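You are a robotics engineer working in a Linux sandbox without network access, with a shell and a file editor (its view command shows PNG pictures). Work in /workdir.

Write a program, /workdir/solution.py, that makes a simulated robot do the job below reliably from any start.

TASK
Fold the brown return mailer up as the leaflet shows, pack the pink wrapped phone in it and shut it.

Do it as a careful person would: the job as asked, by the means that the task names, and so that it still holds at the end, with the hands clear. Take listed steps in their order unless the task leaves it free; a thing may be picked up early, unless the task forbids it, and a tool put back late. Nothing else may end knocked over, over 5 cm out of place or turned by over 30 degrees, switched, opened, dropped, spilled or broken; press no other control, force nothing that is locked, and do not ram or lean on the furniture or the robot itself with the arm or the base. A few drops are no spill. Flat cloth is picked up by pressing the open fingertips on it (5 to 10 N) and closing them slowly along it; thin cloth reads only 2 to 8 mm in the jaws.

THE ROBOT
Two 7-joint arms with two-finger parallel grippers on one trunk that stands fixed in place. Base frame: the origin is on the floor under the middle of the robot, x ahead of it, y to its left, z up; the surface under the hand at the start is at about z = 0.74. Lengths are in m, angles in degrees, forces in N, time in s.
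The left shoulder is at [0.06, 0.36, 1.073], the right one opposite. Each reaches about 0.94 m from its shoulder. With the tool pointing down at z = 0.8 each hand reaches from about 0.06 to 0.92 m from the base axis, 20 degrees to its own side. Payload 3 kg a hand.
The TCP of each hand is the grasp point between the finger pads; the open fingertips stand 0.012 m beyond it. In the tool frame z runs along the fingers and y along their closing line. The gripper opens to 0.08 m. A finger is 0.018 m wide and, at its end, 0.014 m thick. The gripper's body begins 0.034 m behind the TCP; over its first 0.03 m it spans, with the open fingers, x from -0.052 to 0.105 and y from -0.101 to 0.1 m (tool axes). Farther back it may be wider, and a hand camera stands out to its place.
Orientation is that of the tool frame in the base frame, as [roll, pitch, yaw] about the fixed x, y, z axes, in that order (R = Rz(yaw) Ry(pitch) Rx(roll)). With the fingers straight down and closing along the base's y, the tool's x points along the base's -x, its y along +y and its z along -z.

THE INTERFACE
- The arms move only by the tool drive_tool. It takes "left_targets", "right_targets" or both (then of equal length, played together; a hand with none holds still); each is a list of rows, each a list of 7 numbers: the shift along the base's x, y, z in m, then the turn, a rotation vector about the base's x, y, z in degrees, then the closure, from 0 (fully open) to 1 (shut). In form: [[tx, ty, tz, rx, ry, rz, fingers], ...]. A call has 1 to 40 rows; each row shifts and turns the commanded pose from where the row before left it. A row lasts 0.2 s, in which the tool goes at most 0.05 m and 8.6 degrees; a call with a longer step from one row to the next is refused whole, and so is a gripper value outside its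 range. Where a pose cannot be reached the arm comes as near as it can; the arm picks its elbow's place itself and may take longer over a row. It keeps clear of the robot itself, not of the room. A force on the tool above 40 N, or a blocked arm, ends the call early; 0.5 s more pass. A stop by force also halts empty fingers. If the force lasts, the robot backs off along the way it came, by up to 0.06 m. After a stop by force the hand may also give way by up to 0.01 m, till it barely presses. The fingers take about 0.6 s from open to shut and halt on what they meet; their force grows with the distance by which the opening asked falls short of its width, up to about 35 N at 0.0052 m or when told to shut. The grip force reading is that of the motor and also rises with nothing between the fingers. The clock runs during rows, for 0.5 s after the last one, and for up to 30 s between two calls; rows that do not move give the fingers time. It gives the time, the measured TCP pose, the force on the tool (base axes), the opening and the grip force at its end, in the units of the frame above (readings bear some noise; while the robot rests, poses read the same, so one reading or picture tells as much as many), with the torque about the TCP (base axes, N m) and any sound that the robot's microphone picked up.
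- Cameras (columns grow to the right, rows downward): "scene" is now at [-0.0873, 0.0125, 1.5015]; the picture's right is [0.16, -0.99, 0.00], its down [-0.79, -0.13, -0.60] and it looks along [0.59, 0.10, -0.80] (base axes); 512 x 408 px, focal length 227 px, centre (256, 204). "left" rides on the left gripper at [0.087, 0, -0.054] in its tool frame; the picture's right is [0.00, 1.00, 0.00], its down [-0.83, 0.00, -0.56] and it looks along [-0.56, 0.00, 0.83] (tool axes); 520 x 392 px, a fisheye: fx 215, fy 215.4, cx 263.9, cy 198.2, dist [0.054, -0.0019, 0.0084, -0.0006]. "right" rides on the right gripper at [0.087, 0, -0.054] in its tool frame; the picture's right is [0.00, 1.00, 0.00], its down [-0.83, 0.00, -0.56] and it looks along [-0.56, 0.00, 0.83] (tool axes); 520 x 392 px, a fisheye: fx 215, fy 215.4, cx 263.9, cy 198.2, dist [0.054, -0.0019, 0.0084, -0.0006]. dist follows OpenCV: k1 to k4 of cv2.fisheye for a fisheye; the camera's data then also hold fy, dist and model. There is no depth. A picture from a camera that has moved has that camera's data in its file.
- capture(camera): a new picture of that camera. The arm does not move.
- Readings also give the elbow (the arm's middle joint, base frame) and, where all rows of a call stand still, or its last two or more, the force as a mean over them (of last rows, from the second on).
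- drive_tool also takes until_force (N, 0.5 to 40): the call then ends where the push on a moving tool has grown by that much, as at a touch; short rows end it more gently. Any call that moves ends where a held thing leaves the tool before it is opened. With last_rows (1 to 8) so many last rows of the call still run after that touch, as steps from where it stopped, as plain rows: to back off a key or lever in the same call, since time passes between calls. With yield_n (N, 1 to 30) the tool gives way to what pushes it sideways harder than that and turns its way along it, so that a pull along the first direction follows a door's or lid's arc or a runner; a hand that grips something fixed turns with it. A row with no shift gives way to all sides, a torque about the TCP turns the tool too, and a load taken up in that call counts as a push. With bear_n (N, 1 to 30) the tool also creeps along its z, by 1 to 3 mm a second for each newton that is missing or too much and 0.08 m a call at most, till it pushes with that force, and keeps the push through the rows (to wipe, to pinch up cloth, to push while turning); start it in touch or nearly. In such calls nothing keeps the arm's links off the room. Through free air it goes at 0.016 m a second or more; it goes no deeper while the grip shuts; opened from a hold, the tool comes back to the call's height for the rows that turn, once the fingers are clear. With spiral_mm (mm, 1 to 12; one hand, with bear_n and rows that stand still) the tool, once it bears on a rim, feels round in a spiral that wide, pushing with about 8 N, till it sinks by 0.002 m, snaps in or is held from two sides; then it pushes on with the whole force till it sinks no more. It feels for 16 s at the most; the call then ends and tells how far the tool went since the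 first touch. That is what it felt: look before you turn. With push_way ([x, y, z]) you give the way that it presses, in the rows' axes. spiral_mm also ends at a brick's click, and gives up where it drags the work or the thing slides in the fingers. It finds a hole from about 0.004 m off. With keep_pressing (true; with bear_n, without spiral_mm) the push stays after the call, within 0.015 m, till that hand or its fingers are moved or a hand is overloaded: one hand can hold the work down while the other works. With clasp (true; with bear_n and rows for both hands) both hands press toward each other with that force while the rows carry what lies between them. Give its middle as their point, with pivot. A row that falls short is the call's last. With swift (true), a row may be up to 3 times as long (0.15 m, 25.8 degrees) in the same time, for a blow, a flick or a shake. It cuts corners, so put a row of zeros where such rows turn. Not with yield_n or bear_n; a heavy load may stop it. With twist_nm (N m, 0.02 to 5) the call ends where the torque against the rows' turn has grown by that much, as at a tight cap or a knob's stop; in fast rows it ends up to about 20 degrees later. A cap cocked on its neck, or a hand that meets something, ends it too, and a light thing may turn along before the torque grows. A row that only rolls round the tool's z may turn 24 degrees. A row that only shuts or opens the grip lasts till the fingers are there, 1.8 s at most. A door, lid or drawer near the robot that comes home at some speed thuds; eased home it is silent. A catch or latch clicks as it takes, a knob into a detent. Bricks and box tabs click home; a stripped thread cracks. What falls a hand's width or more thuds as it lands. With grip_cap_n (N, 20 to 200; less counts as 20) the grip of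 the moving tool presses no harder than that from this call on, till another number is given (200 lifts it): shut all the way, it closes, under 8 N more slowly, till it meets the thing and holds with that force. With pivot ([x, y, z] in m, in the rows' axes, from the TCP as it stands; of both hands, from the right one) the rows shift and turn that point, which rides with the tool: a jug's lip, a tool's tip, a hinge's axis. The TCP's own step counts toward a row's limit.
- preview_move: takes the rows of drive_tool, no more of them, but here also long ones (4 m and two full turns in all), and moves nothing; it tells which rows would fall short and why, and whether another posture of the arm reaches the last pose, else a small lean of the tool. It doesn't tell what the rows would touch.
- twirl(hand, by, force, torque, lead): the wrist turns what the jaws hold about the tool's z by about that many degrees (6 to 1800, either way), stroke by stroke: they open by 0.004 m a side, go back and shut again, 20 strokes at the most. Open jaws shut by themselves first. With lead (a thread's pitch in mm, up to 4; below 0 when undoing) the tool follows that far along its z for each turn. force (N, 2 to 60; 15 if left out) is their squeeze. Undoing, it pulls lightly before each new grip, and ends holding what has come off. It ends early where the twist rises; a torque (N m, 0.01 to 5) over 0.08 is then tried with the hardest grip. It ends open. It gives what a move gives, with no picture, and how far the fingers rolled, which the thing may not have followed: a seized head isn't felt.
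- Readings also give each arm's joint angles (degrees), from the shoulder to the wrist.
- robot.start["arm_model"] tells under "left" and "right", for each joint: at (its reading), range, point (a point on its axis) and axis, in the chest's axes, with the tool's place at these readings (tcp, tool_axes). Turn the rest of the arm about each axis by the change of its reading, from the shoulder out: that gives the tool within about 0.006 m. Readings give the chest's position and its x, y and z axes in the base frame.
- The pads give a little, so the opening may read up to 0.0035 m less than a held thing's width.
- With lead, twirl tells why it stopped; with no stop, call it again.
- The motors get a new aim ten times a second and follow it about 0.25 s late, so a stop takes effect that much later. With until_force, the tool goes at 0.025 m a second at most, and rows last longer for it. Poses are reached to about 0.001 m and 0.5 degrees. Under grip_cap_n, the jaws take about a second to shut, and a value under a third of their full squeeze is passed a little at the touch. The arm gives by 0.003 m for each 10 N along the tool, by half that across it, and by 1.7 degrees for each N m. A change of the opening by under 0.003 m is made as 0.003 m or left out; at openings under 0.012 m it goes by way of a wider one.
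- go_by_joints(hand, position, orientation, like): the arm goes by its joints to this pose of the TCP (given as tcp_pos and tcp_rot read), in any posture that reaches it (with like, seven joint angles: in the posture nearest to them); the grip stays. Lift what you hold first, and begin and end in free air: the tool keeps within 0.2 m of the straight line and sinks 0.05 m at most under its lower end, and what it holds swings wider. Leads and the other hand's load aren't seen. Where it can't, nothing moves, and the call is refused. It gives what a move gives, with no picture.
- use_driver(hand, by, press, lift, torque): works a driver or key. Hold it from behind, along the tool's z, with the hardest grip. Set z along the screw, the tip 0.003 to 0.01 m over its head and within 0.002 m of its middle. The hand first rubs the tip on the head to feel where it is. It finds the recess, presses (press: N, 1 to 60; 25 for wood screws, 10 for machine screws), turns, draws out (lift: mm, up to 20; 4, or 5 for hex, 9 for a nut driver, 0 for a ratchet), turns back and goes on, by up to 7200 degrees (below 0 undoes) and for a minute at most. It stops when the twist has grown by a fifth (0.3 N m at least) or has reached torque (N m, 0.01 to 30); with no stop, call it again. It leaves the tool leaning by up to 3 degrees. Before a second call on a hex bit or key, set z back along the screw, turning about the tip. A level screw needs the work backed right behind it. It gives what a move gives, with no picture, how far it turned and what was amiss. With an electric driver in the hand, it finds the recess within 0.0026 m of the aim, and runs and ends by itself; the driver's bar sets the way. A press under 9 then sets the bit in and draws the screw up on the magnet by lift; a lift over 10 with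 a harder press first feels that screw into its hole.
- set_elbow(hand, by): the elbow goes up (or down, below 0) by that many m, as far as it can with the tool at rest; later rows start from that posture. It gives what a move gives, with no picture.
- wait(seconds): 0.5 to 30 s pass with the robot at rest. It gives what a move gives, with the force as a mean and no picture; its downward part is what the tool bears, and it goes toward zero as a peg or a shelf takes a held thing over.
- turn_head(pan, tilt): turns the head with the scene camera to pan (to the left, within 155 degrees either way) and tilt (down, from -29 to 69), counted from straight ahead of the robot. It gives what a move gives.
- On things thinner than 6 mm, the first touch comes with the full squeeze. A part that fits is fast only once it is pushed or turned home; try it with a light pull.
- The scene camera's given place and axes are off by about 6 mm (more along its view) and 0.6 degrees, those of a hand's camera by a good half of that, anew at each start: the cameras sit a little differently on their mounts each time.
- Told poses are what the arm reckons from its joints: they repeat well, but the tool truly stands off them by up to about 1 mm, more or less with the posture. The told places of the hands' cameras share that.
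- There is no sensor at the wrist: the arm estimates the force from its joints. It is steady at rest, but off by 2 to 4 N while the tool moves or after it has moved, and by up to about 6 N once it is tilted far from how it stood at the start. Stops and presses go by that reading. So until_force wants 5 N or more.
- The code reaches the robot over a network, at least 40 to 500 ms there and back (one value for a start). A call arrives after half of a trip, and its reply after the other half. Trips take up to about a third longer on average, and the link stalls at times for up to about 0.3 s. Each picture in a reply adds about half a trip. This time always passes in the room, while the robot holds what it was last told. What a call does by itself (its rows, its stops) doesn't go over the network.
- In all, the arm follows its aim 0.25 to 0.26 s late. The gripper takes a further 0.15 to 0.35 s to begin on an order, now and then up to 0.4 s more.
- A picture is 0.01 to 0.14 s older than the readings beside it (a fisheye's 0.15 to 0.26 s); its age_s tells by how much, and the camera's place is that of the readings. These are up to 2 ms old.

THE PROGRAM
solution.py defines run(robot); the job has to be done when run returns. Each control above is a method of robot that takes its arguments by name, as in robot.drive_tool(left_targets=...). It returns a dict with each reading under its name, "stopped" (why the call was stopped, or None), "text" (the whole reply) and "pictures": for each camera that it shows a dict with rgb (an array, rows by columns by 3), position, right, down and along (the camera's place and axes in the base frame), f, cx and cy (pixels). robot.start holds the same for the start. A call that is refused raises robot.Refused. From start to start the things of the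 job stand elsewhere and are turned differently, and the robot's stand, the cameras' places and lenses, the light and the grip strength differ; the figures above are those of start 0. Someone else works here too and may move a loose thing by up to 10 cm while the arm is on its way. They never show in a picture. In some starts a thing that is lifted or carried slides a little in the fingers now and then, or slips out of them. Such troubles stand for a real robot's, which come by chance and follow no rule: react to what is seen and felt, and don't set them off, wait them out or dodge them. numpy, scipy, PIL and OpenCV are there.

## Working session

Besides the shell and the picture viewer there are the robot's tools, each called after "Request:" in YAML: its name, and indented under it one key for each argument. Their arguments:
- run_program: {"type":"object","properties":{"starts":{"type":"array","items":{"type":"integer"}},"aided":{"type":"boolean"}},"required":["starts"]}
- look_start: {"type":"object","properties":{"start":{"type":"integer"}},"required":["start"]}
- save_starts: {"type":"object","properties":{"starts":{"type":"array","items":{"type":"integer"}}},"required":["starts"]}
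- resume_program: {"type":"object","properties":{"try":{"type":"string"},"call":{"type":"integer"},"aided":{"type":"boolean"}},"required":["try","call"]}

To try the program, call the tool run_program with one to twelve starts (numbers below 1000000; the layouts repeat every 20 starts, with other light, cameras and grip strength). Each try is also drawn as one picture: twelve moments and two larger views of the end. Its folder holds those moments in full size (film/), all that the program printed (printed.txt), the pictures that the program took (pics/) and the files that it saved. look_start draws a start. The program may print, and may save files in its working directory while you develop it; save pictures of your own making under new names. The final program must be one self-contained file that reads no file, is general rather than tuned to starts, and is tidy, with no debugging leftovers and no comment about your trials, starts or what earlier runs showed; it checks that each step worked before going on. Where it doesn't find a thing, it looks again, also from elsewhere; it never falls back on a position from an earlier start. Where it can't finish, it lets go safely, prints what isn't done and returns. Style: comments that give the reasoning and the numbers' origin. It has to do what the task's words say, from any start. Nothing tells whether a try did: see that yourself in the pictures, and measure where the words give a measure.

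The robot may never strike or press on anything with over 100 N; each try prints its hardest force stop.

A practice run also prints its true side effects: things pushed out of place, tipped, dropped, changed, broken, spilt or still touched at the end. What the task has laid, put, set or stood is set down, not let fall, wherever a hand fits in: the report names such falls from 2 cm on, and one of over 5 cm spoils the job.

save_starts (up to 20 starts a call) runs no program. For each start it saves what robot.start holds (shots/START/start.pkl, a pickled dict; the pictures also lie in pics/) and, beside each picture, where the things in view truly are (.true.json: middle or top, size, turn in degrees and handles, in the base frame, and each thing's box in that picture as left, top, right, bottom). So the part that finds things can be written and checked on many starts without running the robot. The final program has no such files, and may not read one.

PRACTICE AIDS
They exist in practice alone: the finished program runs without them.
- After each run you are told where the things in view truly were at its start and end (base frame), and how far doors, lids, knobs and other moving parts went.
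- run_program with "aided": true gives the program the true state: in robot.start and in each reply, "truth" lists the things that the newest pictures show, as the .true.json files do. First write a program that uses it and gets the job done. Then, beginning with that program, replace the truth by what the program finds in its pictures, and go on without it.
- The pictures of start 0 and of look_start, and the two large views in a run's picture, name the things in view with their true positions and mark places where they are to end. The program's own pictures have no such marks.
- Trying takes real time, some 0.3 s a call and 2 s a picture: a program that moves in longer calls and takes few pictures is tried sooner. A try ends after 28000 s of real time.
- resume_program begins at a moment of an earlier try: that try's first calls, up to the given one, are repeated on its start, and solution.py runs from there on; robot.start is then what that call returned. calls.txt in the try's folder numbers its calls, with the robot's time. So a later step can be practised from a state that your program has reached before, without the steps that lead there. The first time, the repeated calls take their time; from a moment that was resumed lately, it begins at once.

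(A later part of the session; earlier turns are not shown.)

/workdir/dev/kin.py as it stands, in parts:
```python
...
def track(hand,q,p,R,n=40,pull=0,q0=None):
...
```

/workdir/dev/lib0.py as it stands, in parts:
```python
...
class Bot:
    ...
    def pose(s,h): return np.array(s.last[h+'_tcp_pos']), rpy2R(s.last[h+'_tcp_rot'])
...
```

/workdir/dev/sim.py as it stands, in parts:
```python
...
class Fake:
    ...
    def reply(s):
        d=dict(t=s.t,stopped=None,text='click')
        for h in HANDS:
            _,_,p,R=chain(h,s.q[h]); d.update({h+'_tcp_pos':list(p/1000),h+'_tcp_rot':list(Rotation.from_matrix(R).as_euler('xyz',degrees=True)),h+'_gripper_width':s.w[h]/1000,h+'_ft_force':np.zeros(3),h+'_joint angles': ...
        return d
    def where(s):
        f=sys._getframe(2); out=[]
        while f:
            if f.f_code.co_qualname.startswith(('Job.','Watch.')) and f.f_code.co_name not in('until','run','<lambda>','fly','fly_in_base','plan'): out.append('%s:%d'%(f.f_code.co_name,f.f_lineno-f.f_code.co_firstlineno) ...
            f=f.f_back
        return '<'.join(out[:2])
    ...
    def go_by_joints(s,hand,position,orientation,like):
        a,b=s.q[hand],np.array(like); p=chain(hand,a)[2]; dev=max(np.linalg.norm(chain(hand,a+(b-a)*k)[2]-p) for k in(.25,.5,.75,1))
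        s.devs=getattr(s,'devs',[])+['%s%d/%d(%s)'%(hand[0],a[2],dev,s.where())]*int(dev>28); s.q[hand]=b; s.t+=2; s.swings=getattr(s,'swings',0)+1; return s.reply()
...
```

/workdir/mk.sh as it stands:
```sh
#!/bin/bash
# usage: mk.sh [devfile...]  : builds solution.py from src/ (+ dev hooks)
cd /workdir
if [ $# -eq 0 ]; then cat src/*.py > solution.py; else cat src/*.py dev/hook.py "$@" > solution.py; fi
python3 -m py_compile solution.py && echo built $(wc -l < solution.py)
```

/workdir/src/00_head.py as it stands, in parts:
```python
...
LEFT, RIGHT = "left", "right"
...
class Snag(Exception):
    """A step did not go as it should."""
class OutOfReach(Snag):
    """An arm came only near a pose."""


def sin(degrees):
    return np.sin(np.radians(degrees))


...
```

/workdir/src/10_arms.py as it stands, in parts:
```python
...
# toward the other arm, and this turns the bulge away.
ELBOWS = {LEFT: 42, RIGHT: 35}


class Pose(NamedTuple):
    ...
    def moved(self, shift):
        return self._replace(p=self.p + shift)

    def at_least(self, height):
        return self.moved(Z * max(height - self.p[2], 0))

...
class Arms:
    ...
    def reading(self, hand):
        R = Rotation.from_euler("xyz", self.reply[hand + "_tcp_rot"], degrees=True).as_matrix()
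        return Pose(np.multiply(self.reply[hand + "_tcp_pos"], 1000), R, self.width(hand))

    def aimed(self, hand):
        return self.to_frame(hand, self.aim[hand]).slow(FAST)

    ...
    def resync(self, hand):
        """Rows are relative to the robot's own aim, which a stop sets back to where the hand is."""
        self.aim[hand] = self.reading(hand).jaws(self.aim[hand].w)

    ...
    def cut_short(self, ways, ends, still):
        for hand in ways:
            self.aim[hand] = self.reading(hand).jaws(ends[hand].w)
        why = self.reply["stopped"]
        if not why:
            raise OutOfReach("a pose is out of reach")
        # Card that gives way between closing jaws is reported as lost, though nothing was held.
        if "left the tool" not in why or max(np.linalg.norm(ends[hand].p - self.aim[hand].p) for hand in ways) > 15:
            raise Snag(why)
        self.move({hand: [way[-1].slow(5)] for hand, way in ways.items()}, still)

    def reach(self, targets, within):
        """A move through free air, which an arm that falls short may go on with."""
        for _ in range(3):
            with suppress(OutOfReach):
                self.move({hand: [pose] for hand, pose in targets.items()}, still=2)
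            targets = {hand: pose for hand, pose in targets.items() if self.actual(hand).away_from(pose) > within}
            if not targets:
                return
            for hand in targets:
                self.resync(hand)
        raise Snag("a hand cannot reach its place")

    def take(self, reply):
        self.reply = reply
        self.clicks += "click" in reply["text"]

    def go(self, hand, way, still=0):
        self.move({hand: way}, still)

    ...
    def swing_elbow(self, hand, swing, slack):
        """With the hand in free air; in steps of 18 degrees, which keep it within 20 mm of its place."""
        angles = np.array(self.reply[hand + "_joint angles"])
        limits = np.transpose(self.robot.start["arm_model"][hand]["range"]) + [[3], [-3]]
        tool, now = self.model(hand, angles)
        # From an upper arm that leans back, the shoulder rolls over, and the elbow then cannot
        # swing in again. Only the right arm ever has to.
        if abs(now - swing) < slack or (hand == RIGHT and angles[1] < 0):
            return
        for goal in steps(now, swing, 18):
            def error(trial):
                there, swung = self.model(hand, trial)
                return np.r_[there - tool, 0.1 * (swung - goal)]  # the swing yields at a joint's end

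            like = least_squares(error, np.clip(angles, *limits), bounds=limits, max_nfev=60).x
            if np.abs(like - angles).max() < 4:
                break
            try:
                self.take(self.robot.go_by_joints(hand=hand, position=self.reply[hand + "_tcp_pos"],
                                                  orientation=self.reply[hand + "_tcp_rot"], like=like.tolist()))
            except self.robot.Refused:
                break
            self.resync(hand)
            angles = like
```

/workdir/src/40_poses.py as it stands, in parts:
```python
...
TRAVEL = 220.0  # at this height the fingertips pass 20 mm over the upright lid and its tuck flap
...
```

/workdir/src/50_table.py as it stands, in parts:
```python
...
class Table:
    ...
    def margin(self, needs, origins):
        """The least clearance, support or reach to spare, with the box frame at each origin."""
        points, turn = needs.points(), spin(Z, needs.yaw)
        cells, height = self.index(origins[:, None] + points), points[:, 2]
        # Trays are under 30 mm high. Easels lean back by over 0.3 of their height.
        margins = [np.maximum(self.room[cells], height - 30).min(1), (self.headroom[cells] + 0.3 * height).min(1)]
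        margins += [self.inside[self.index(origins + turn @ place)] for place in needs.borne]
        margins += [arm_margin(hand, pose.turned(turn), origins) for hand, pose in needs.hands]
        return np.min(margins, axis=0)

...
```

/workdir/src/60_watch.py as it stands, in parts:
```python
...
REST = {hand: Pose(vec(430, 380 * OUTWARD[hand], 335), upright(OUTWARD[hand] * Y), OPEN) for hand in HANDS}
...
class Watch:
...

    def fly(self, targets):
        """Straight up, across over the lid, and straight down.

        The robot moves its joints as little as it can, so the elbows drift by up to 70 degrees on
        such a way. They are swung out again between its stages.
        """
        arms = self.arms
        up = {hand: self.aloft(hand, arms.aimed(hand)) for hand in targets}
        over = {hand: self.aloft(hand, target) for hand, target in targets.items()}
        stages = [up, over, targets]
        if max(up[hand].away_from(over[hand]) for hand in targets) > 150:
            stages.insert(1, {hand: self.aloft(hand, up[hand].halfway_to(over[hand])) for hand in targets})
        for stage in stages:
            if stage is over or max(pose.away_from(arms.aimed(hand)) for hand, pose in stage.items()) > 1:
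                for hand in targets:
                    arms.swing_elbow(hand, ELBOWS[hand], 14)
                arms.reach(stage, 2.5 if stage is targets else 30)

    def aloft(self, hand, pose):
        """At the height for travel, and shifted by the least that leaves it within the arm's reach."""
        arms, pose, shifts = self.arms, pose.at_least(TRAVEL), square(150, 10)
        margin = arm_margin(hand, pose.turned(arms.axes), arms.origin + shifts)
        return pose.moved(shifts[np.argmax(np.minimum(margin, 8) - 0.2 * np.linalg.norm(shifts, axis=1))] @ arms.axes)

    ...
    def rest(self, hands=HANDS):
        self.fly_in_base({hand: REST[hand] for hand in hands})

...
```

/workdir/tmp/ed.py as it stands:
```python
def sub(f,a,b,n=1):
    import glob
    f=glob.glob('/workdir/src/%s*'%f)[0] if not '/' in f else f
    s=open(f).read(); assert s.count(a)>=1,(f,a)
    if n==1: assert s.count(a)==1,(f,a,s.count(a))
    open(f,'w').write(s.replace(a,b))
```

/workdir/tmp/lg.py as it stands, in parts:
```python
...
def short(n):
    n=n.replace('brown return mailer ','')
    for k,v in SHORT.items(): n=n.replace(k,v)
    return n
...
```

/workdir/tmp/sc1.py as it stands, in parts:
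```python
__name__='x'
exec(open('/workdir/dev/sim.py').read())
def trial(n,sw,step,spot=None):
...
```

```bash
cd /workdir; export OMP_NUM_THREADS=1; cat > /tmp/e.py <<'EOF'
exec(open('tmp/ed.py').read())
sub('00','''    """An arm came only near a pose."""
''','''    """An arm came only near a pose."""

    def __init__(self, hands):
        super().__init__("a pose is out of reach")
        self.hands = list(hands)
''')
sub('10','raise OutOfReach("a pose is out of reach")','raise OutOfReach(ways)')
sub('10','''        raise Snag("a hand cannot reach its place")''','''        raise OutOfReach(targets)''')
sub('10','''            try:
                self.take(self.robot.go_by_joints(hand=hand, position=self.reply[hand + "_tcp_pos"],
                                                  orientation=self.reply[hand + "_tcp_rot"], like=like.tolist()))
            except self.robot.Refused:
                break
            self.resync(hand)
            angles = like
''','''            if not self.go_by_joints(hand, self.reading(hand), like):
                break
            angles = like

    def go_by_joints(self, hand, pose, like):
        """To a pose in the base frame. Tells whether the robot found a way."""
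        orientation = Rotation.from_matrix(pose.R).as_euler("xyz", degrees=True)
        try:
            self.take(self.robot.go_by_joints(hand=hand, position=(pose.p / 1000).tolist(),
                                              orientation=orientation.tolist(), like=[float(a) for a in like]))
        except self.robot.Refused:
            return False
        self.resync(hand)
        return True
''')
sub('10','''ELBOWS = {LEFT: 42, RIGHT: 35}
''','''ELBOWS = {LEFT: 42, RIGHT: 35}
PLAIN_POSTURE = (0, 0, 0, 130, 0, 55, 0)  # joint angles with the elbow up and the hand down
''')
sub('60','''    def fly(self, targets):
        """Straight up''','''    def fly(self, targets):
        """An arm that falls short may be caught in a poor posture; it starts afresh from its rest."""
        arms = self.arms
        try:
            self.fly_by_stages(targets)
        except OutOfReach as short:
            for hand in short.hands:
                with suppress(OutOfReach):  # going by its joints, it may sink by 50 mm
                    arms.go(hand, [self.aloft(hand, arms.aimed(hand).at_least(TRAVEL + 50))])
                arms.go_by_joints(hand, REST[hand].moved(Z * arms.table[hand]), PLAIN_POSTURE)
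            self.fly_by_stages(targets)

    def fly_by_stages(self, targets):
        """Straight up''')
sub('50','''        # Trays are under 30 mm high. Easels lean back by over 0.3 of their height.
        margins = [np.maximum(self.room[cells], height - 30).min(1), (self.headroom[cells] + 0.3 * height).min(1)]
''','''        # Trays are under 30 mm high. Easels are under 280, and lean back by over 0.3 of their height.
        margins = [np.maximum(self.room[cells], height - 30).min(1),
                   np.maximum(self.headroom[cells] + 0.3 * height, height - 280).min(1)]
''')
EOF
python3 /tmp/e.py; python3 - <<'EOF'
s=open('/workdir/dev/sim.py').read()
s=s.replace("        a,b=s.q[hand],np.array(like); p=","        if list(like)==list(PLAIN_POSTURE):\n            print('  RESET',hand,s.where()); s.q[hand]=track(hand,like,np.multiply(position,1000),Rotation.from_euler('xyz',orientation,degrees=True).as_matrix()); return s.reply()\n        a,b=s.q[hand],np.array(like); p=")
s=s.replace("'fly','fly_in_base'","'fly','fly_by_stages','fly_in_base'")
open('/workdir/dev/sim.py','w').write(s)
EOF
(python3 dev/sim.py "[14,2]" > tmp/a.txt 2>&1 &  python3 dev/sim.py "[10,19]" > tmp/b.txt 2>&1; wait); cat tmp/a.txt tmp/b.txt | uniq | cut -c1-160; echo "CHEAT=False" > dev/c1.py; ./mk.sh dev/job.py dev/c1.py
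```

```text
  RESET left look_out:5
14 ['400,110', '405,90', '370,90'] T32:5/53 park 580,-232,180 T32:5/53 T0:20/50 S0:18/32 T0:18/16
  look_out:5 SHORT l 80
  fold_side:22 SHORT l 12
  t887 108 r-3/38(hover:2<feel_table:9) r-11/47(look_out:5) r18/36(look_out:5)
2 ['410,110', '445,90', '370,120'] T0:11/9 park 566,-231,180 T0:11/9
  pack:19 SHORT l 9
  t784 97 r-3/41(hover:2<feel_table:9) r-8/46(look_out:5) r-26/30(look_out:5) r-25/46(look_out:5)
10 ['430,110', '435,60', '400,90'] T32:11/9 park 306,-156,270 T32:11/9
  t773 93 r-3/36(hover:2<feel_table:9) r22/32(look_out:5)
19 ['420,110', '445,110', '370,90'] S0:13/26 park 286,-174,300 S0:13/26 T0:17/15
  pack:19 SHORT l 2
  t843 114 r-5/45(look_out:5) r-4/41(look_out:5)
built 1985
```

Request:
run_program:
  starts: [0,1,2,4]
  aided: true

```text
start 0: the program ran to its end; ended at 513 s after 252 calls; force stops 0; side effects: none; picture: runs/100_start0/film.png
truly, at the start (base frame, m): brown return mailer middle [0.511, 0.178, 0.741], turned 48.0 degrees; pink wrapped phone middle [0.455, -0.095, 0.751], turned -7.0 degrees; brown return mailer inside top [0.508, 0.181, 0.743], turned 48.0 degrees; brown return mailer right back ear middle [0.533, 0.31, 0.741], turned to 0.0 degrees (shut 90.0, open 0.0); brown return mailer right lid wing middle [0.467, 0.35, 0.741], turned to 0.0 degrees (shut 90.0, open 0.0); brown return mailer right inner wall middle [0.623, 0.302, 0.741], turned to 0.0 degrees (shut 90.0, open 0.0); brown return mailer right wall top middle [0.607, 0.283, 0.741], turned to 0.0 degrees (shut 90.0, open 0.0); red front shell middle [0.564, -0.268, 0.751], turned -90.0 degrees; brown return mailer right outer wall middle [0.589, 0.264, 0.741], turned to -0.0 degrees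 (shut 90.0, open 0.0); brown return mailer back wall middle [0.456, 0.228, 0.741], turned to -0.0 degrees (shut 90.0, open 0.0); brown return mailer right front ear middle [0.64, 0.212, 0.741], turned to -0.0 degrees (shut 90.0, open 0.0); brown return mailer lid middle [0.403, 0.277, 0.741], turned to -0.0 degrees (shut 90.0, open 0.0); green keypad board middle [0.564, -0.353, 0.754], turned -90.0 degrees; brown return mailer tuck flap middle [0.352, 0.324, 0.741], turned to -0.0 degrees (shut 90.0, open 0.0); white keypad middle [0.424, -0.268, 0.756], turned -90.0 degrees; brown return mailer left front ear middle [0.489, 0.047, 0.741], turned to -0.0 degrees (shut 90.0, open 0.0)
truly, at the end (base frame, m): brown return mailer middle [0.53, -0.096, 0.742], turned 28.0 degrees; pink wrapped phone middle [0.666, -0.144, 0.751], turned 1.0 degrees; brown return mailer inside top [0.528, -0.092, 0.743], turned 28.0 degrees; brown return mailer tuck flap middle [0.478, 0.001, 0.894], turned to 0.9 degrees (shut 90.0, open 0.0); brown return mailer right lid wing middle [0.575, 0.026, 0.832], turned to 0.2 degrees (shut 90.0, open 0.0); brown return mailer lid middle [0.489, -0.02, 0.83], turned to 0.1 degrees (shut 90.0, open 0.0); brown return mailer left front ear middle [0.458, -0.198, 0.762], turned to -7.9 degrees (shut 90.0, open 0.0); red front shell middle [0.564, -0.268, 0.751], turned -90.0 degrees; brown return mailer front wall middle [0.555, -0.143, 0.764], turned to 84.6 degrees (shut 90.0, open 0.0); brown return mailer right back ear middle [0.601, 0.009, 0.761], turned to 0.1 degrees (shut 90.0, open 0.0); brown return mailer left lid wing middle [0.403, -0.066, 0.832], turned to 0.1 degrees (shut 90.0, open 0.0); white keypad middle [0.424, -0.268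, 0.756], turned -90.0 degrees; brown return mailer back wall middle [0.502, -0.043, 0.763], turned to 68.9 degrees (shut 90.0, open 0.0); green keypad board middle [0.564, -0.353, 0.754], turned -90.0 degrees; large parts board middle [0.507, -0.354, 0.746], turned -90.0 degrees; small display middle [0.424, -0.353, 0.755], turned -90.0 degrees
truly, parts that move: brown return mailer right back ear turns from 90 (shut) to 0 (open) degrees: 0 at the start, 0 to 0.5 on the way, 0.1 at the end; brown return mailer right lid wing turns from 90 (shut) to 0 (open) degrees: 0 at the start, 0 to 0.2 on the way, 0.2 at the end; brown return mailer right inner wall turns from 90 (shut) to 0 (open) degrees: 0 at the start, 0 to 0 on the way, -0 at the end; brown return mailer right wall top turns from 90 (shut) to 0 (open) degrees: 0 at the start, 0 to 0 on the way, 0 at the end; brown return mailer right outer wall turns from 90 (shut) to 0 (open) degrees: -0 at the start, -0 to 1.3 on the way, 0.1 at the end; brown return mailer back wall turns from 90 (shut) to 0 (open) degrees: -0 at the start, -0 to 130.5 on the way, 68.9 at the end; brown return mailer right front ear turns from 90 (shut) to 0 (open) degrees: -0 at the start, -22.4 to -0 on the way, -7.9 at the end; brown return mailer lid turns from 90 (shut) to 0 (open) degrees: -0 at the start, -0.2 to 8.1 on the way, 0.1 at the end
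  spots ['460,110', '465,140', '430,90'] tab 740.4,740.1
 2:n52 511,179,48   ; 2:n77 489,160,18  s0.78 ; 2:n92 484,159,11   ; 2:n106 460,111,-0   ; 3:n135 460,135,0   fwall=85/85; 4:n166 467,46,10   bwall=66/66; 4:n199 491,-35,21   bwall=65/68 tuck=11/1 Rwing=6/0 Lwing=7/0; 4:n223 529,-96,28   bwall=67/69 tuck=13/1;Trying again to raise the back wall: a pose is out of reach
 4:n252 530,-96,28   bwall=67/69 tuck=13/1 Lwing=7/0;NOT DONE raise the back wall it does not work after several tries

start 1: the program ran to its end; ended at 438 s after 216 calls; force stops 2, the hardest at 40 N; side effects: none; picture: runs/100_start1/film.png
truly, at the start (base frame, m): brown return mailer middle [0.461, 0.094, 0.741], turned 118.0 degrees; pink wrapped phone middle [0.529, -0.228, 0.751], turned 158.0 degrees; brown return mailer inside top [0.458, 0.092, 0.743], turned 118.0 degrees; brown return mailer right front ear middle [0.472, 0.227, 0.741], turned to -0.0 degrees (shut 90.0, open 0.0); red front shell middle [0.564, -0.368, 0.751], turned -90.0 degrees; brown return mailer front wall middle [0.526, 0.129, 0.741], turned to 0.0 degrees (shut 90.0, open 0.0); brown return mailer right outer wall middle [0.406, 0.196, 0.741], turned to -0.0 degrees (shut 90.0, open 0.0); brown return mailer right wall top middle [0.393, 0.219, 0.741], turned to 0.0 degrees (shut 90.0, open 0.0); brown return mailer right inner wall middle [0.381, 0.241, 0.741], turned to 0.0 degrees (shut 90.0, open 0.0); brown return mailer left inner wall middle [0.541, -0.053, 0.741], turned to 0.0 degrees (shut 90.0, open 0.0); brown return mailer left wall top middle [0.529, -0.031, 0.741], turned to -0.0 degrees (shut 90.0, open 0.0); white keypad middle [0.424, -0.368, 0.756],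 turned -90.0 degrees; green keypad board middle [0.564, -0.453, 0.754], turned -90.0 degrees; brown return mailer left outer wall middle [0.516, -0.008, 0.741], turned to -0.0 degrees (shut 90.0, open 0.0); brown return mailer left back ear middle [0.45, -0.039, 0.741], turned to 0.0 degrees (shut 90.0, open 0.0); brown return mailer right back ear middle [0.344, 0.158, 0.741], turned to 0.0 degrees (shut 90.0, open 0.0)
truly, at the end (base frame, m): brown return mailer middle [0.461, 0.153, 0.754], turned -1.0 degrees; pink wrapped phone middle [0.657, -0.245, 0.751], turned 150.0 degrees; brown return mailer inside top [0.461, 0.157, 0.755], turned -1.0 degrees; brown return mailer front wall middle [0.46, 0.101, 0.789], turned to 71.9 degrees (shut 90.0, open 0.0); brown return mailer lid middle [0.463, 0.298, 0.742], turned to 0.4 degrees (shut 90.0, open 0.0); brown return mailer tuck flap middle [0.464, 0.366, 0.742], turned to 0.0 degrees (shut 90.0, open 0.0); brown return mailer right front ear middle [0.572, 0.099, 0.788], turned to -0.4 degrees (shut 90.0, open 0.0); brown return mailer left front ear middle [0.348, 0.103, 0.788], turned to -0.2 degrees (shut 90.0, open 0.0); brown return mailer back wall middle [0.462, 0.225, 0.742], turned to 13.8 degrees (shut 90.0, open 0.0); brown return mailer left lid wing middle [0.365, 0.301, 0.742], turned to 0.1 degrees (shut 90.0, open 0.0); brown return mailer right lid wing middle [0.56, 0.298, 0.742], turned to 0.2 degrees (shut 90.0, open 0.0); brown return mailer left back ear middle [0.35, 0.225, 0.742], turned to 0.7 degrees (shut 90.0, open 0.0); brown return mailer right back ear middle [0.574, 0.222, 0.742], turned to 0.1 degrees (shut 90.0, open 0.0); brown return mailer right outer wall middle [0.577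, 0.151, 0.754], turned to 0.2 degrees (shut 90.0, open 0.0); brown return mailer left outer wall middle [0.345, 0.154, 0.754], turned to 0.0 degrees (shut 90.0, open 0.0); brown return mailer right wall top middle [0.602, 0.151, 0.755], turned to 1.0 degrees (shut 90.0, open 0.0)
truly, parts that move: brown return mailer right front ear turns from 90 (shut) to 0 (open) degrees: -0 at the start, -0.4 to -0 on the way, -0.4 at the end; brown return mailer front wall turns from 90 (shut) to 0 (open) degrees: 0 at the start, 0 to 134.2 on the way, 71.9 at the end; brown return mailer right outer wall turns from 90 (shut) to 0 (open) degrees: -0 at the start, -0 to 4.5 on the way, 0.2 at the end; brown return mailer right wall top turns from 90 (shut) to 0 (open) degrees: 0 at the start, 0 to 10.2 on the way, 1 at the end; brown return mailer right inner wall turns from 90 (shut) to 0 (open) degrees: 0 at the start, 0 to 9.9 on the way, 1.1 at the end; brown return mailer left inner wall turns from 90 (shut) to 0 (open) degrees: 0 at the start, 0 to 6.7 on the way, 1.1 at the end; brown return mailer left wall top turns from 90 (shut) to 0 (open) degrees: -0 at the start, -0 to 7.2 on the way, 1 at the end; brown return mailer left outer wall turns from 90 (shut) to 0 (open) degrees: -0 at the start, -0 to 3.7 on the way, 0 at the end
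  spots ['460,110', '465,60', '430,90'] tab 740.0,740.0
 2:n55 461,94,118  s0.79 ; 2:n80 462,92,118  s0.79 ; 2:n101 461,30,37   ;Trying again to slide the blank to a free spot: a pose is out of reach
 2:n123 461,30,37   ; 2:n141 460,110,-0   ;Trying again to raise the front wall: stopped in row 15 (right hand): the force on the tool passed its limit at 40 N (the readings are from after the stop); the commanded pose is now the measured one
 3:n158 459,110,0   fwall=1/1;Trying again to raise the front wall: stopped in row 14 (left hand): the force on the tool passed its limit at 40 N (the readings are from after the stop); the commanded pose is now the measured one
 3:n177 459,113,-1   fwall=9/5; 3:n199 461,147,-1   fwall=70/72; 3:n214 461,151,-1   fwall=68/72;NOT DONE raise the front wall it does not work after several tries

start 2: the program ran to its end; ended at 944 s after 521 calls; force stops 1, the hardest at 40 N; side effects: none; picture: runs/100_start2/film.png
truly, at the start (base frame, m): brown return mailer middle [0.411, 0.101, 0.741], turned -28.0 degrees; pink wrapped phone middle [0.456, -0.101, 0.751], turned 1.0 degrees; brown return mailer inside top [0.413, 0.105, 0.743], turned -28.0 degrees; brown return mailer tuck flap middle [0.513, 0.291, 0.741], turned to -0.0 degrees (shut 90.0, open 0.0); brown return mailer lid middle [0.48, 0.231, 0.741], turned to -0.0 degrees (shut 90.0, open 0.0); brown return mailer left lid wing middle [0.395, 0.278, 0.741], turned to 0.0 degrees (shut 90.0, open 0.0); brown return mailer right inner wall middle [0.558, 0.023, 0.741], turned to 0.0 degrees (shut 90.0, open 0.0); brown return mailer right front ear middle [0.476, -0.015, 0.741], turned to -0.0 degrees (shut 90.0, open 0.0); brown return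 mailer right wall top middle [0.536, 0.035, 0.741], turned to 0.0 degrees (shut 90.0, open 0.0); brown return mailer right lid wing middle [0.567, 0.186, 0.741], turned to 0.0 degrees (shut 90.0, open 0.0); brown return mailer right outer wall middle [0.513, 0.047, 0.741], turned to -0.0 degrees (shut 90.0, open 0.0); brown return mailer back wall middle [0.446, 0.167, 0.741], turned to -0.0 degrees (shut 90.0, open 0.0); leaflet middle [0.726, 0.158, 0.873], turned -99.0 degrees; brown return mailer left back ear middle [0.347, 0.218, 0.741], turned to 0.0 degrees (shut 90.0, open 0.0); red front shell middle [0.464, -0.318, 0.751], turned -90.0 degrees; tape dispenser middle [0.81, -0.23, 0.776], turned -98.0 degrees
truly, at the end (base frame, m): brown return mailer middle [0.434, 0.09, 0.741], turned -93.0 degrees; pink wrapped phone middle [0.294, -0.19, 0.751], turned 1.0 degrees; brown return mailer inside top [0.438, 0.09, 0.743], turned -93.0 degrees; brown return mailer right lid wing middle [0.482, -0.011, 0.838], turned to -0.0 degrees (shut 90.0, open 0.0); brown return mailer left lid wing middle [0.492, 0.185, 0.838], turned to -0.5 degrees (shut 90.0, open 0.0); brown return mailer tuck flap middle [0.488, 0.087, 0.905], turned to 1.4 degrees (shut 90.0, open 0.0); brown return mailer left wall top middle [0.439, 0.18, 0.787], turned to 89.6 degrees (shut 90.0, open 0.0); brown return mailer right wall top middle [0.429, 0.0, 0.787], turned to 87.2 degrees (shut 90.0, open 0.0); brown return mailer lid middle [0.487, 0.087, 0.836], turned to -0.9 degrees (shut 90.0, open 0.0); brown return mailer right outer wall middle [0.429, -0.004, 0.764], turned to 89.3 degrees (shut 90.0, open 0.0); brown return mailer left outer wall middle [0.439, 0.183, 0.764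], turned to 89.3 degrees (shut 90.0, open 0.0); brown return mailer right inner wall middle [0.43, 0.003, 0.765], turned to 91.9 degrees (shut 90.0, open 0.0); brown return mailer left inner wall middle [0.439, 0.176, 0.765], turned to 89.5 degrees (shut 90.0, open 0.0); brown return mailer back wall middle [0.486, 0.087, 0.764], turned to 89.5 degrees (shut 90.0, open 0.0); brown return mailer front wall middle [0.382, 0.092, 0.764], turned to 89.2 degrees (shut 90.0, open 0.0); leaflet middle [0.726, 0.158, 0.873], turned -99.0 degrees
truly, parts that move: brown return mailer tuck flap turns from 90 (shut) to 0 (open) degrees: -0 at the start, -0 to 1.8 on the way, 1.4 at the end; brown return mailer lid turns from 90 (shut) to 0 (open) degrees: -0 at the start, -1.9 to 7.8 on the way, -0.9 at the end; brown return mailer left lid wing turns from 90 (shut) to 0 (open) degrees: 0 at the start, -0.5 to 0.1 on the way, -0.5 at the end; brown return mailer right inner wall turns from 90 (shut) to 0 (open) degrees: 0 at the start, 0 to 99.8 on the way, 91.9 at the end; brown return mailer right front ear turns from 90 (shut) to 0 (open) degrees: -0 at the start, -26.3 to 167.1 on the way, 89.4 at the end; brown return mailer right wall top turns from 90 (shut) to 0 (open) degrees: 0 at the start, 0 to 98.9 on the way, 87.2 at the end; brown return mailer right lid wing turns from 90 (shut) to 0 (open) degrees: 0 at the start, 0 to 0.2 on the way, -0 at the end; brown return mailer right outer wall turns from 90 (shut) to 0 (open) degrees: -0 at the start, -0 to 90.6 on the way, 89.3 at the end
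  spots ['410,110', '435,90', '360,90'] tab 740.3,740.3
Trying again to slide the blank to a free spot: a pose is out of reach
 2:n59 411,101,-28   ; 2:n77 412,104,-28   ; 2:n93 407,100,-28   ; 2:n108 408,98,-25   ; 2:n123 410,102,-26   ; 2:n139 412,105,-26   ; 2:n154 406,95,-17   ; 2:n169 411,110,-0   ;Trying again to raise the front wall: stopped in row 14 (left hand): the force on the tool passed its limit at 40 N (the readings are from after the stop); the commanded pose is now the measured one
 3:n190 409,114,-0   fwall=3/4; 3:n218 409,135,-0   fwall=84/86 Rfear=10/-10; 4:n252 407,107,-0   bwall=85/87 Rfear=10/-10; 5:n276 440,91,-90   Rfear=9/-10; 6:n310 440,91,-90   Rfear=87/88 Rbear=86/85; 7:n342 440,90,-90   Lfear=98/87 Lbear=89/85; 8:n389 440,90,-91   ; 9:n433 437,91,-91   ;Trying again to pack the phone: a pose is out of reach
 10:n456 436,91,-92 err -0.7,0.1,-0.9  ;Trying again to pack the phone: a pose is out of reach
 10:n478 435,90,-92   ;Trying again to pack the phone: a pose is out of reach
 10:n499 435,90,-93   ;Trying again to pack the phone: a pose is out of reach
 10:n520 434,90,-93   ;NOT DONE pack the phone it does not work after several tries

start 4: the program ran to its end; ended at 863 s after 504 calls; force stops 0; side effects: none; picture: runs/100_start4/film.png
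truly, at the start (base frame, m): brown return mailer middle [0.565, 0.133, 0.741], turned 35.0 degrees; pink wrapped phone middle [0.482, -0.133, 0.751], turned 158.0 degrees; brown return mailer inside top [0.563, 0.136, 0.743], turned 35.0 degrees; brown return mailer tuck flap middle [0.441, 0.309, 0.741], turned to -0.0 degrees (shut 90.0, open 0.0); brown return mailer lid middle [0.481, 0.253, 0.741], turned to -0.0 degrees (shut 90.0, open 0.0); brown return mailer right lid wing middle [0.559, 0.311, 0.741], turned to 0.0 degrees (shut 90.0, open 0.0); red front shell middle [0.564, -0.268, 0.751], turned -90.0 degrees; brown return mailer back wall middle [0.522, 0.194, 0.741], turned to -0.0 degrees (shut 90.0, open 0.0); brown return mailer left lid wing middle [0.4, 0.198, 0.741], turned to 0.0 degrees (shut 90.0, open 0.0); brown return mailer right back ear middle [0.614, 0.257, 0.741], turned to 0.0 degrees (shut 90.0, open 0.0); green keypad board middle [0.564, -0.353, 0.754], turned -90.0 degrees; brown return mailer left back ear middle [0.432, 0.128, 0.741], turned to 0.0 degrees (shut 90.0, open 0.0); white keypad middle [0.424, -0.268, 0.756], turned -90.0 degrees; brown return mailer right outer wall middle [0.66, 0.2, 0.741], turned to -0.0 degrees (shut 90.0, open 0.0); large parts board middle [0.507, -0.353, 0.746], turned -90.0 degrees; brown return mailer right wall top middle [0.681, 0.215, 0.741], turned to 0.0 degrees (shut 90.0, open 0.0)
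truly, at the end (base frame, m): brown return mailer right wall top middle [0.411, 0.001, 0.787], turned to 86.1 degrees (shut 90.0, open 0.0); brown return mailer left wall top middle [0.412, 0.181, 0.787], turned to 87.3 degrees (shut 90.0, open 0.0); brown return mailer right outer wall middle [0.411, -0.003, 0.764], turned to 89.4 degrees (shut 90.0, open 0.0); brown return mailer left outer wall middle [0.412, 0.184, 0.764], turned to 89.4 degrees (shut 90.0, open 0.0); brown return mailer right lid wing middle [0.411, 0.011, 0.769], turned to 99.5 degrees (shut 90.0, open 0.0); brown return mailer right inner wall middle [0.411, 0.004, 0.765], turned to 92.9 degrees (shut 90.0, open 0.0); brown return mailer left lid wing middle [0.412, 0.169, 0.769], turned to 103.3 degrees (shut 90.0, open 0.0); brown return mailer left inner wall middle [0.412, 0.177, 0.765], turned to 91.8 degrees (shut 90.0, open 0.0); brown return mailer lid middle [0.412, 0.091, 0.784], turned to 91.5 degrees (shut 90.0, open 0.0); brown return mailer back wall middle [0.463, 0.091, 0.764], turned to 91.1 degrees (shut 90.0, open 0.0); brown return mailer front wall middle [0.36, 0.091, 0.764], turned to 89.4 degrees (shut 90.0, open 0.0); white keypad middle [0.424, -0.268, 0.756], turned -90.0 degrees; red front shell middle [0.564, -0.268, 0.751], turned -90.0 degrees; small display middle [0.424, -0.353, 0.755], turned -90.0 degrees; large parts board middle [0.507, -0.353, 0.746], turned -90.0 degrees; green keypad board middle [0.564, -0.353, 0.754], turned -90.0 degrees
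truly, parts that move: brown return mailer tuck flap turns from 90 (shut) to 0 (open) degrees: -0 at the start, -0.2 to 119.8 on the way, 87.9 at the end; brown return mailer lid turns from 90 (shut) to 0 (open) degrees: -0 at the start, -62.4 to 91.5 on the way, 91.5 at the end; brown return mailer right lid wing turns from 90 (shut) to 0 (open) degrees: 0 at the start, -0.1 to 172 on the way, 99.5 at the end; brown return mailer back wall turns from 90 (shut) to 0 (open) degrees: -0 at the start, -0 to 149.2 on the way, 91.1 at the end; brown return mailer left lid wing turns from 90 (shut) to 0 (open) degrees: 0 at the start, -0.2 to 172 on the way, 103.3 at the end; brown return mailer right back ear turns from 90 (shut) to 0 (open) degrees: 0 at the start, -29.6 to 163.7 on the way, 89.4 at the end; brown return mailer left back ear turns from 90 (shut) to 0 (open) degrees: 0 at the start, -29.6 to 162.8 on the way, 89.4 at the end; brown return mailer right outer wall turns from 90 (shut) to 0 (open) degrees: -0 at the start, -0 to 90.6 on the way, 89.4 at the end
  spots ['460,110', '465,140', '430,90'] tab 739.9,740.4
 2:n54 565,134,35   ; 2:n76 536,130,20   ; 2:n93 524,123,6   ; 2:n107 460,110,-0   ; 3:n135 460,133,-0   fwall=85/85; 4:n168 459,103,-0   bwall=86/87; 5:n193 473,140,-90   ; 6:n229 473,140,-90   Rfear=92/87 Rbear=90/85; 7:n260 473,140,-90   Lfear=88/90 Lbear=88/85; 8:n303 472,139,-90   ; 9:n345 469,139,-90   ; 10:n376 428,90,-90   ; 11:n404 429,94,-93   Rwing=94/104; 12:n437 429,92,-91   tuck=58/62 Lwing=103/104; 13:n470 418,90,-90   lid=79/77 tuck=86/99 Rwing=90/104 Lwing=89/103; 13:n504 411,91,-90   lid=84/92;DONE
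```

```bash
cd /workdir; export OMP_NUM_THREADS=1; cat tmp/lg.py; python3 tmp/lg.py 100_start0 135 166
```

```text
import sys,json,glob,numpy as np
from scipy.spatial.transform import Rotation
run=(glob.glob('/workdir/runs/'+sys.argv[1])+glob.glob('/workdir/runs/'+sys.argv[1]+'*'))[0]; a,b=int(sys.argv[2]),int(sys.argv[3])
SHORT={'left ':'L','right ':'R','front ':'f','back ':'b','outer wall':'out','inner wall':'inn','wall top':'top','lid wing':'wing','tuck flap':'tuck'}
def short(n):
    n=n.replace('brown return mailer ','')
    for k,v in SHORT.items(): n=n.replace(k,v)
    return n
f=lambda v,d=0:','.join('%.*f'%(d,x) for x in v)
shown={}; M=None; prev={}
for l in open(run+'/log.jsonl'):
    e=json.loads(l); ch=[]
    for t in e.get('truth',[]):
        k=short(t['name'])
        if k=='brown return mailer': M=t
        if 'now' in t and abs(t['now']-shown.get(k,0))>1.5 and e['n']>=a: ch.append('%s=%d'%(k,round(t['now']))); shown[k]=t['now']
    if not a<=e['n']<=b or 'left_tcp_pos' not in e or e['call']=='capture': continue
    o=np.array([0,0,740.]); R=np.eye(3)
    if M and '-b' not in sys.argv: o[:2]=np.multiply(M['centre'][:2],1000); R=Rotation.from_euler('z',M['yaw'],degrees=True).as_matrix()
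    s=''
    for h in('left','right'):
        x='%s:%s F%s w%.0f'%(h[0],f(R.T@(np.multiply(e[h+'_tcp_pos'],1000)-o)),f(R.T@e[h+'_ft_force']),1000*e[h+'_gripper_width'])
        if '-q' in sys.argv: x+=' q'+f(e[h+'_joint angles'])
        if x!=prev.get(h): s+=x+' '
        prev[h]=x
    print(e['n'],e['call'][:4],'%.0f'%e['t'],s,*ch,'|',M and f([*np.multiply(M['centre'][:2],1000),M['yaw']]),*[x[:200] for x in e['extra'] if x!='stopped: no' and 'joints allow' not in x])
136 driv 250 l:-16,226,218 F-1,1,2 w70 r:-78,-68,220 F2,2,2 w72  | 460,135,0
137 go_b 251 l:-16,226,219 F-1,1,0 w70 r:-78,-68,220 F2,1,2 w72  | 460,135,0
138 go_b 252 l:-16,226,219 F-1,1,1 w70 r:-78,-68,220 F0,1,3 w72  | 460,135,0
139 go_b 254 l:-16,226,219 F-0,0,1 w70 r:-77,-68,220 F1,1,1 w72  | 460,135,0
140 go_b 256 l:-16,226,219 F-0,1,2 w70 r:-77,-69,220 F-0,0,1 w72  | 460,135,0
141 driv 258 l:-30,270,220 F-0,0,1 w70 r:-156,-0,219 F2,0,2 w72  | 460,135,0
142 go_b 259 l:-30,270,220 F-1,-0,0 w70 r:-156,0,220 F0,2,2 w72  | 460,135,0
143 driv 261 l:-31,269,76 F-2,1,0 w70 r:-156,-1,99 F1,-0,2 w72  | 460,135,0
144 go_b 263 l:-31,269,76 F-0,1,1 w70 r:-157,-1,99 F1,1,3 w72  | 460,135,0
145 go_b 265 l:-31,269,76 F-1,0,1 w70 r:-156,-1,99 F-0,-0,0 w72  | 460,135,0
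149 driv 270 l:-30,271,16 F0,1,1 w70 r:-157,2,18 F-0,-6,22 w72  | 460,135,0
150 driv 276 l:-30,6,99 F-2,3,2 w70 r:-157,2,18 F0,-4,20 w72  lid=8 bwall=119 | 460,135,0
151 driv 279 l:-30,44,36 F-1,1,5 w70 r:-197,4,69 F-0,-0,3 w72  bwall=130 lid=0 | 460,132,0
152 driv 281 l:-14,126,30 F-0,-0,2 w70 r:-185,120,69 F1,1,2 w72  bwall=70 | 466,50,10
153 driv 282 l:-14,126,28 F0,1,1 w70 r:-185,121,69 F1,1,1 w72  | 466,50,10
154 wait 298 l:-14,127,29 F0,1,1 w70 r:-185,121,69 F1,1,2 w72  | 466,49,10
155 driv 301 l:-1,211,202 F-1,1,1 w70 r:-185,124,69 F1,1,4 w72  bwall=66 | 467,47,10
156 go_b 302  | 467,47,10
157 go_b 304 l:-1,211,202 F-1,2,0 w70 r:-185,123,69 F2,0,4 w72  | 467,47,10
158 go_b 306 l:-1,211,202 F-1,2,-0 w70 r:-185,124,69 F0,-1,3 w72  | 467,47,10
159 driv 308 l:-1,211,221 F0,0,0 w70 r:-185,123,220 F2,2,2 w72  | 467,47,10
160 go_b 311 l:-1,211,221 F-1,0,1 w70 r:-185,122,220 F1,0,2 w72  | 467,47,10
161 go_b 312 l:-1,211,220 F-0,-0,0 w70 r:-185,122,220 F3,-0,2 w72  | 467,47,10
162 driv 315 l:18,236,220 F-1,1,0 w80 r:-101,35,220 F2,0,2 w80  | 467,47,10
163 driv 317 l:38,261,220 F-2,-1,-0 w80 r:-17,-54,220 F2,1,1 w80  | 467,47,10
```

```bash
cd /workdir; export OMP_NUM_THREADS=1; python3 tmp/lg.py 100_start1 142 200 | grep -v "go_b" | cut -c1-220; python3 tmp/lg.py 100_start2 176 182 -q| cut -c1-260;
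```

```text
142 driv 275 l:10,142,220 F-1,1,0 w64 r:13,-99,220 F-0,-1,-0 w46  | 460,110,0
143 driv 278 l:22,79,220 F-0,2,0 w64 r:26,-81,219 F-0,-1,1 w46  | 460,110,0
144 driv 280 l:21,80,71 F0,1,0 w64 r:25,-81,74 F-1,-0,0 w46  | 460,110,0
148 driv 285 l:22,78,17 F-3,4,21 w64 r:25,-82,15 F0,0,1 w46  | 460,110,0
149 driv 290 l:22,78,17 F-3,3,21 w64 r:25,-82,60 F-0,1,-0 w46  bwall=12 Rout=2 | 460,111,0
150 driv 294 l:22,78,18 F-1,1,2 w64 r:-21,-129,15 F0,-1,2 w69  | 460,111,0 stopped in row 15 (right hand): the force on the tool passed its limit at 40 N (the readings are from after the stop); the commanded pose is now 
151 driv 296 l:23,78,18 F-1,1,3 w78 r:-21,-129,15 F0,-2,1 w69  | 459,111,0
152 driv 299 l:22,101,220 F-0,0,0 w78 r:-21,-128,15 F0,-1,1 w69  | 459,110,0
153 driv 301 l:22,100,220 F0,-0,-0 w78 r:-21,-128,15 F0,-1,1 w80  | 459,110,0
154 driv 305 l:22,100,220 F0,1,-0 w78 r:-20,-152,220 F1,-1,0 w80  | 459,110,0
155 driv 306 l:2,207,220 F-0,-0,1 w78 r:1,-112,220 F-0,-1,-1 w80  | 459,110,0
159 driv 311 l:12,143,220 F-0,0,0 w64 r:14,-96,220 F-1,-0,0 w46  | 459,110,0
160 driv 314 l:22,78,220 F0,2,0 w64 r:25,-79,220 F-1,-1,-0 w46  | 459,110,0
161 driv 316 l:22,79,70 F0,0,-0 w64 r:25,-79,74 F1,1,1 w46  | 459,110,0
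165 driv 321 l:23,78,18 F-4,3,20 w64 r:26,-80,15 F-1,0,3 w46  bwall=1 | 459,110,0
166 driv 327 l:22,77,18 F-3,5,21 w64 r:24,-81,61 F0,1,0 w46  bwall=14 Lout=2 | 460,112,0
167 driv 331 l:22,77,18 F-3,4,21 w64 r:-22,-105,15 F-0,-3,2 w69  | 460,112,0
168 driv 335 l:22,10,20 F-1,3,7 w64 r:-22,-106,15 F0,-4,1 w69  fwall=9 | 460,112,0 stopped in row 14 (left hand): the force on the tool passed its limit at 40 N (the readings are from after the stop); the commanded pose 
169 driv 337 l:22,9,20 F-1,0,1 w78 r:-22,-107,15 F0,-2,1 w69  fwall=5 | 460,113,0
170 driv 341 l:22,31,218 F1,-0,2 w78 r:-22,-107,15 F-0,-2,1 w69  | 460,113,0
171 driv 342 l:22,31,218 F1,0,1 w78 r:-22,-107,15 F0,-2,1 w80  | 460,113,0
172 driv 346 l:22,31,218 F1,-0,1 w78 r:-22,-131,220 F0,-1,-0 w80  | 460,113,0
173 driv 347 l:11,117,218 F-1,0,-1 w78 r:-11,-124,221 F1,-1,1 w80  | 460,113,0
174 driv 349 l:-1,204,218 F1,-0,-0 w78 r:0,-116,220 F-0,0,1 w80  | 460,113,0
178 driv 354 l:10,142,218 F-0,2,0 w64 r:12,-97,220 F-1,-1,-0 w46  | 460,113,0
179 driv 356 l:20,79,217 F1,0,-0 w64 r:24,-79,221 F-0,-1,1 w46  | 460,113,0
180 driv 358 l:21,79,68 F0,1,0 w64 r:24,-78,75 F-0,0,1 w46  | 460,113,0
181 driv 360 l:21,79,71 F-0,1,-0 w64 r:24,-78,75 F-0,0,0 w46  | 460,113,0
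185 driv 365 l:23,78,18 F-0,1,18 w64 r:25,-80,15 F0,0,2 w46  bwall=1 | 460,113,0
186 driv 371 l:23,76,18 F-0,2,18 w64 r:24,-80,62 F-1,1,0 w46  bwall=13 | 460,115,0
187 driv 375 l:23,76,18 F-1,2,19 w64 r:-22,-105,16 F0,-2,0 w69  | 460,115,0
188 driv 379 l:24,10,17 F-1,2,25 w64 r:-20,-106,15 F-1,-6,-3 w69  fwall=17 | 459,115,-1
189 driv 383 l:24,10,17 F-1,1,25 w64 r:-20,-42,34 F-0,-5,5 w69  fwall=134 Lout=0 | 459,115,-1
190 driv 385 l:21,65,68 F-0,-0,-1 w64 r:-21,-47,34 F0,-4,6 w69  fwall=128 | 460,121,-1
191 driv 387 l:21,37,68 F-0,-0,-1 w64 r:-22,-68,28 F0,-2,1 w69  fwall=72 | 461,148,-1
192 driv 388 l:21,37,68 F-1,-0,-1 w64 r:-22,-69,27 F-0,-2,2 w69  | 461,148,-1
193 wait 404 l:21,37,68 F-0,-0,-1 w64  | 461,148,-1
194 driv 408 l:21,37,68 F0,0,-0 w64 r:-21,-134,80 F-1,-1,0 w69  | 461,148,-1
195 driv 410 l:20,38,220 F-2,1,-0 w64 r:-21,-134,220 F1,-2,-0 w69  | 461,148,-1
196 driv 412 l:-3,172,220 F-1,0,-1 w80 r:3,-147,220 F-1,0,-0 w80  | 461,148,-1
200 driv 418 l:-1,251,220 F-2,1,-0 w52 r:1,-113,220 F-0,1,0 w52  | 461,148,-1
178 driv 295 l:23,79,18 F-1,3,20 w64 q127,-51,-132,146,-78,12,-26 r:26,-79,15 F0,1,0 w46 q-6,49,46,123,-64,34,87  | 410,110,0
179 driv 301 l:22,78,18 F-1,3,23 w64 q127,-51,-132,146,-78,12,-26 r:24,-80,62 F2,1,0 w46 q-10,44,53,125,-58,36,83  bwall=12 Rout=2 Lout=2 | 411,112,0
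180 driv 305 l:22,77,18 F-0,2,22 w64 q127,-51,-132,146,-78,12,-26 r:-23,-105,16 F-0,1,-1 w70 q-18,54,46,132,-97,10,18  | 411,112,0
181 driv 309 l:23,11,19 F-1,2,8 w64 q137,-53,-131,141,-84,13,-13 r:-21,-106,15 F0,-2,-2 w70 q-18,54,46,132,-97,10,18  fwall=8 | 410,113,0 stopped in row 14 (left hand): the force on the tool passed its limit at 40 N (the readings are from after the stop); the 
182 driv 312 l:23,10,20 F-0,-0,1 w78 q137,-53,-130,141,-83,13,-13 r:-21,-107,15 F0,0,-0 w70 q-18,54,46,132,-97,10,18  fwall=4 | 410,114,0
```

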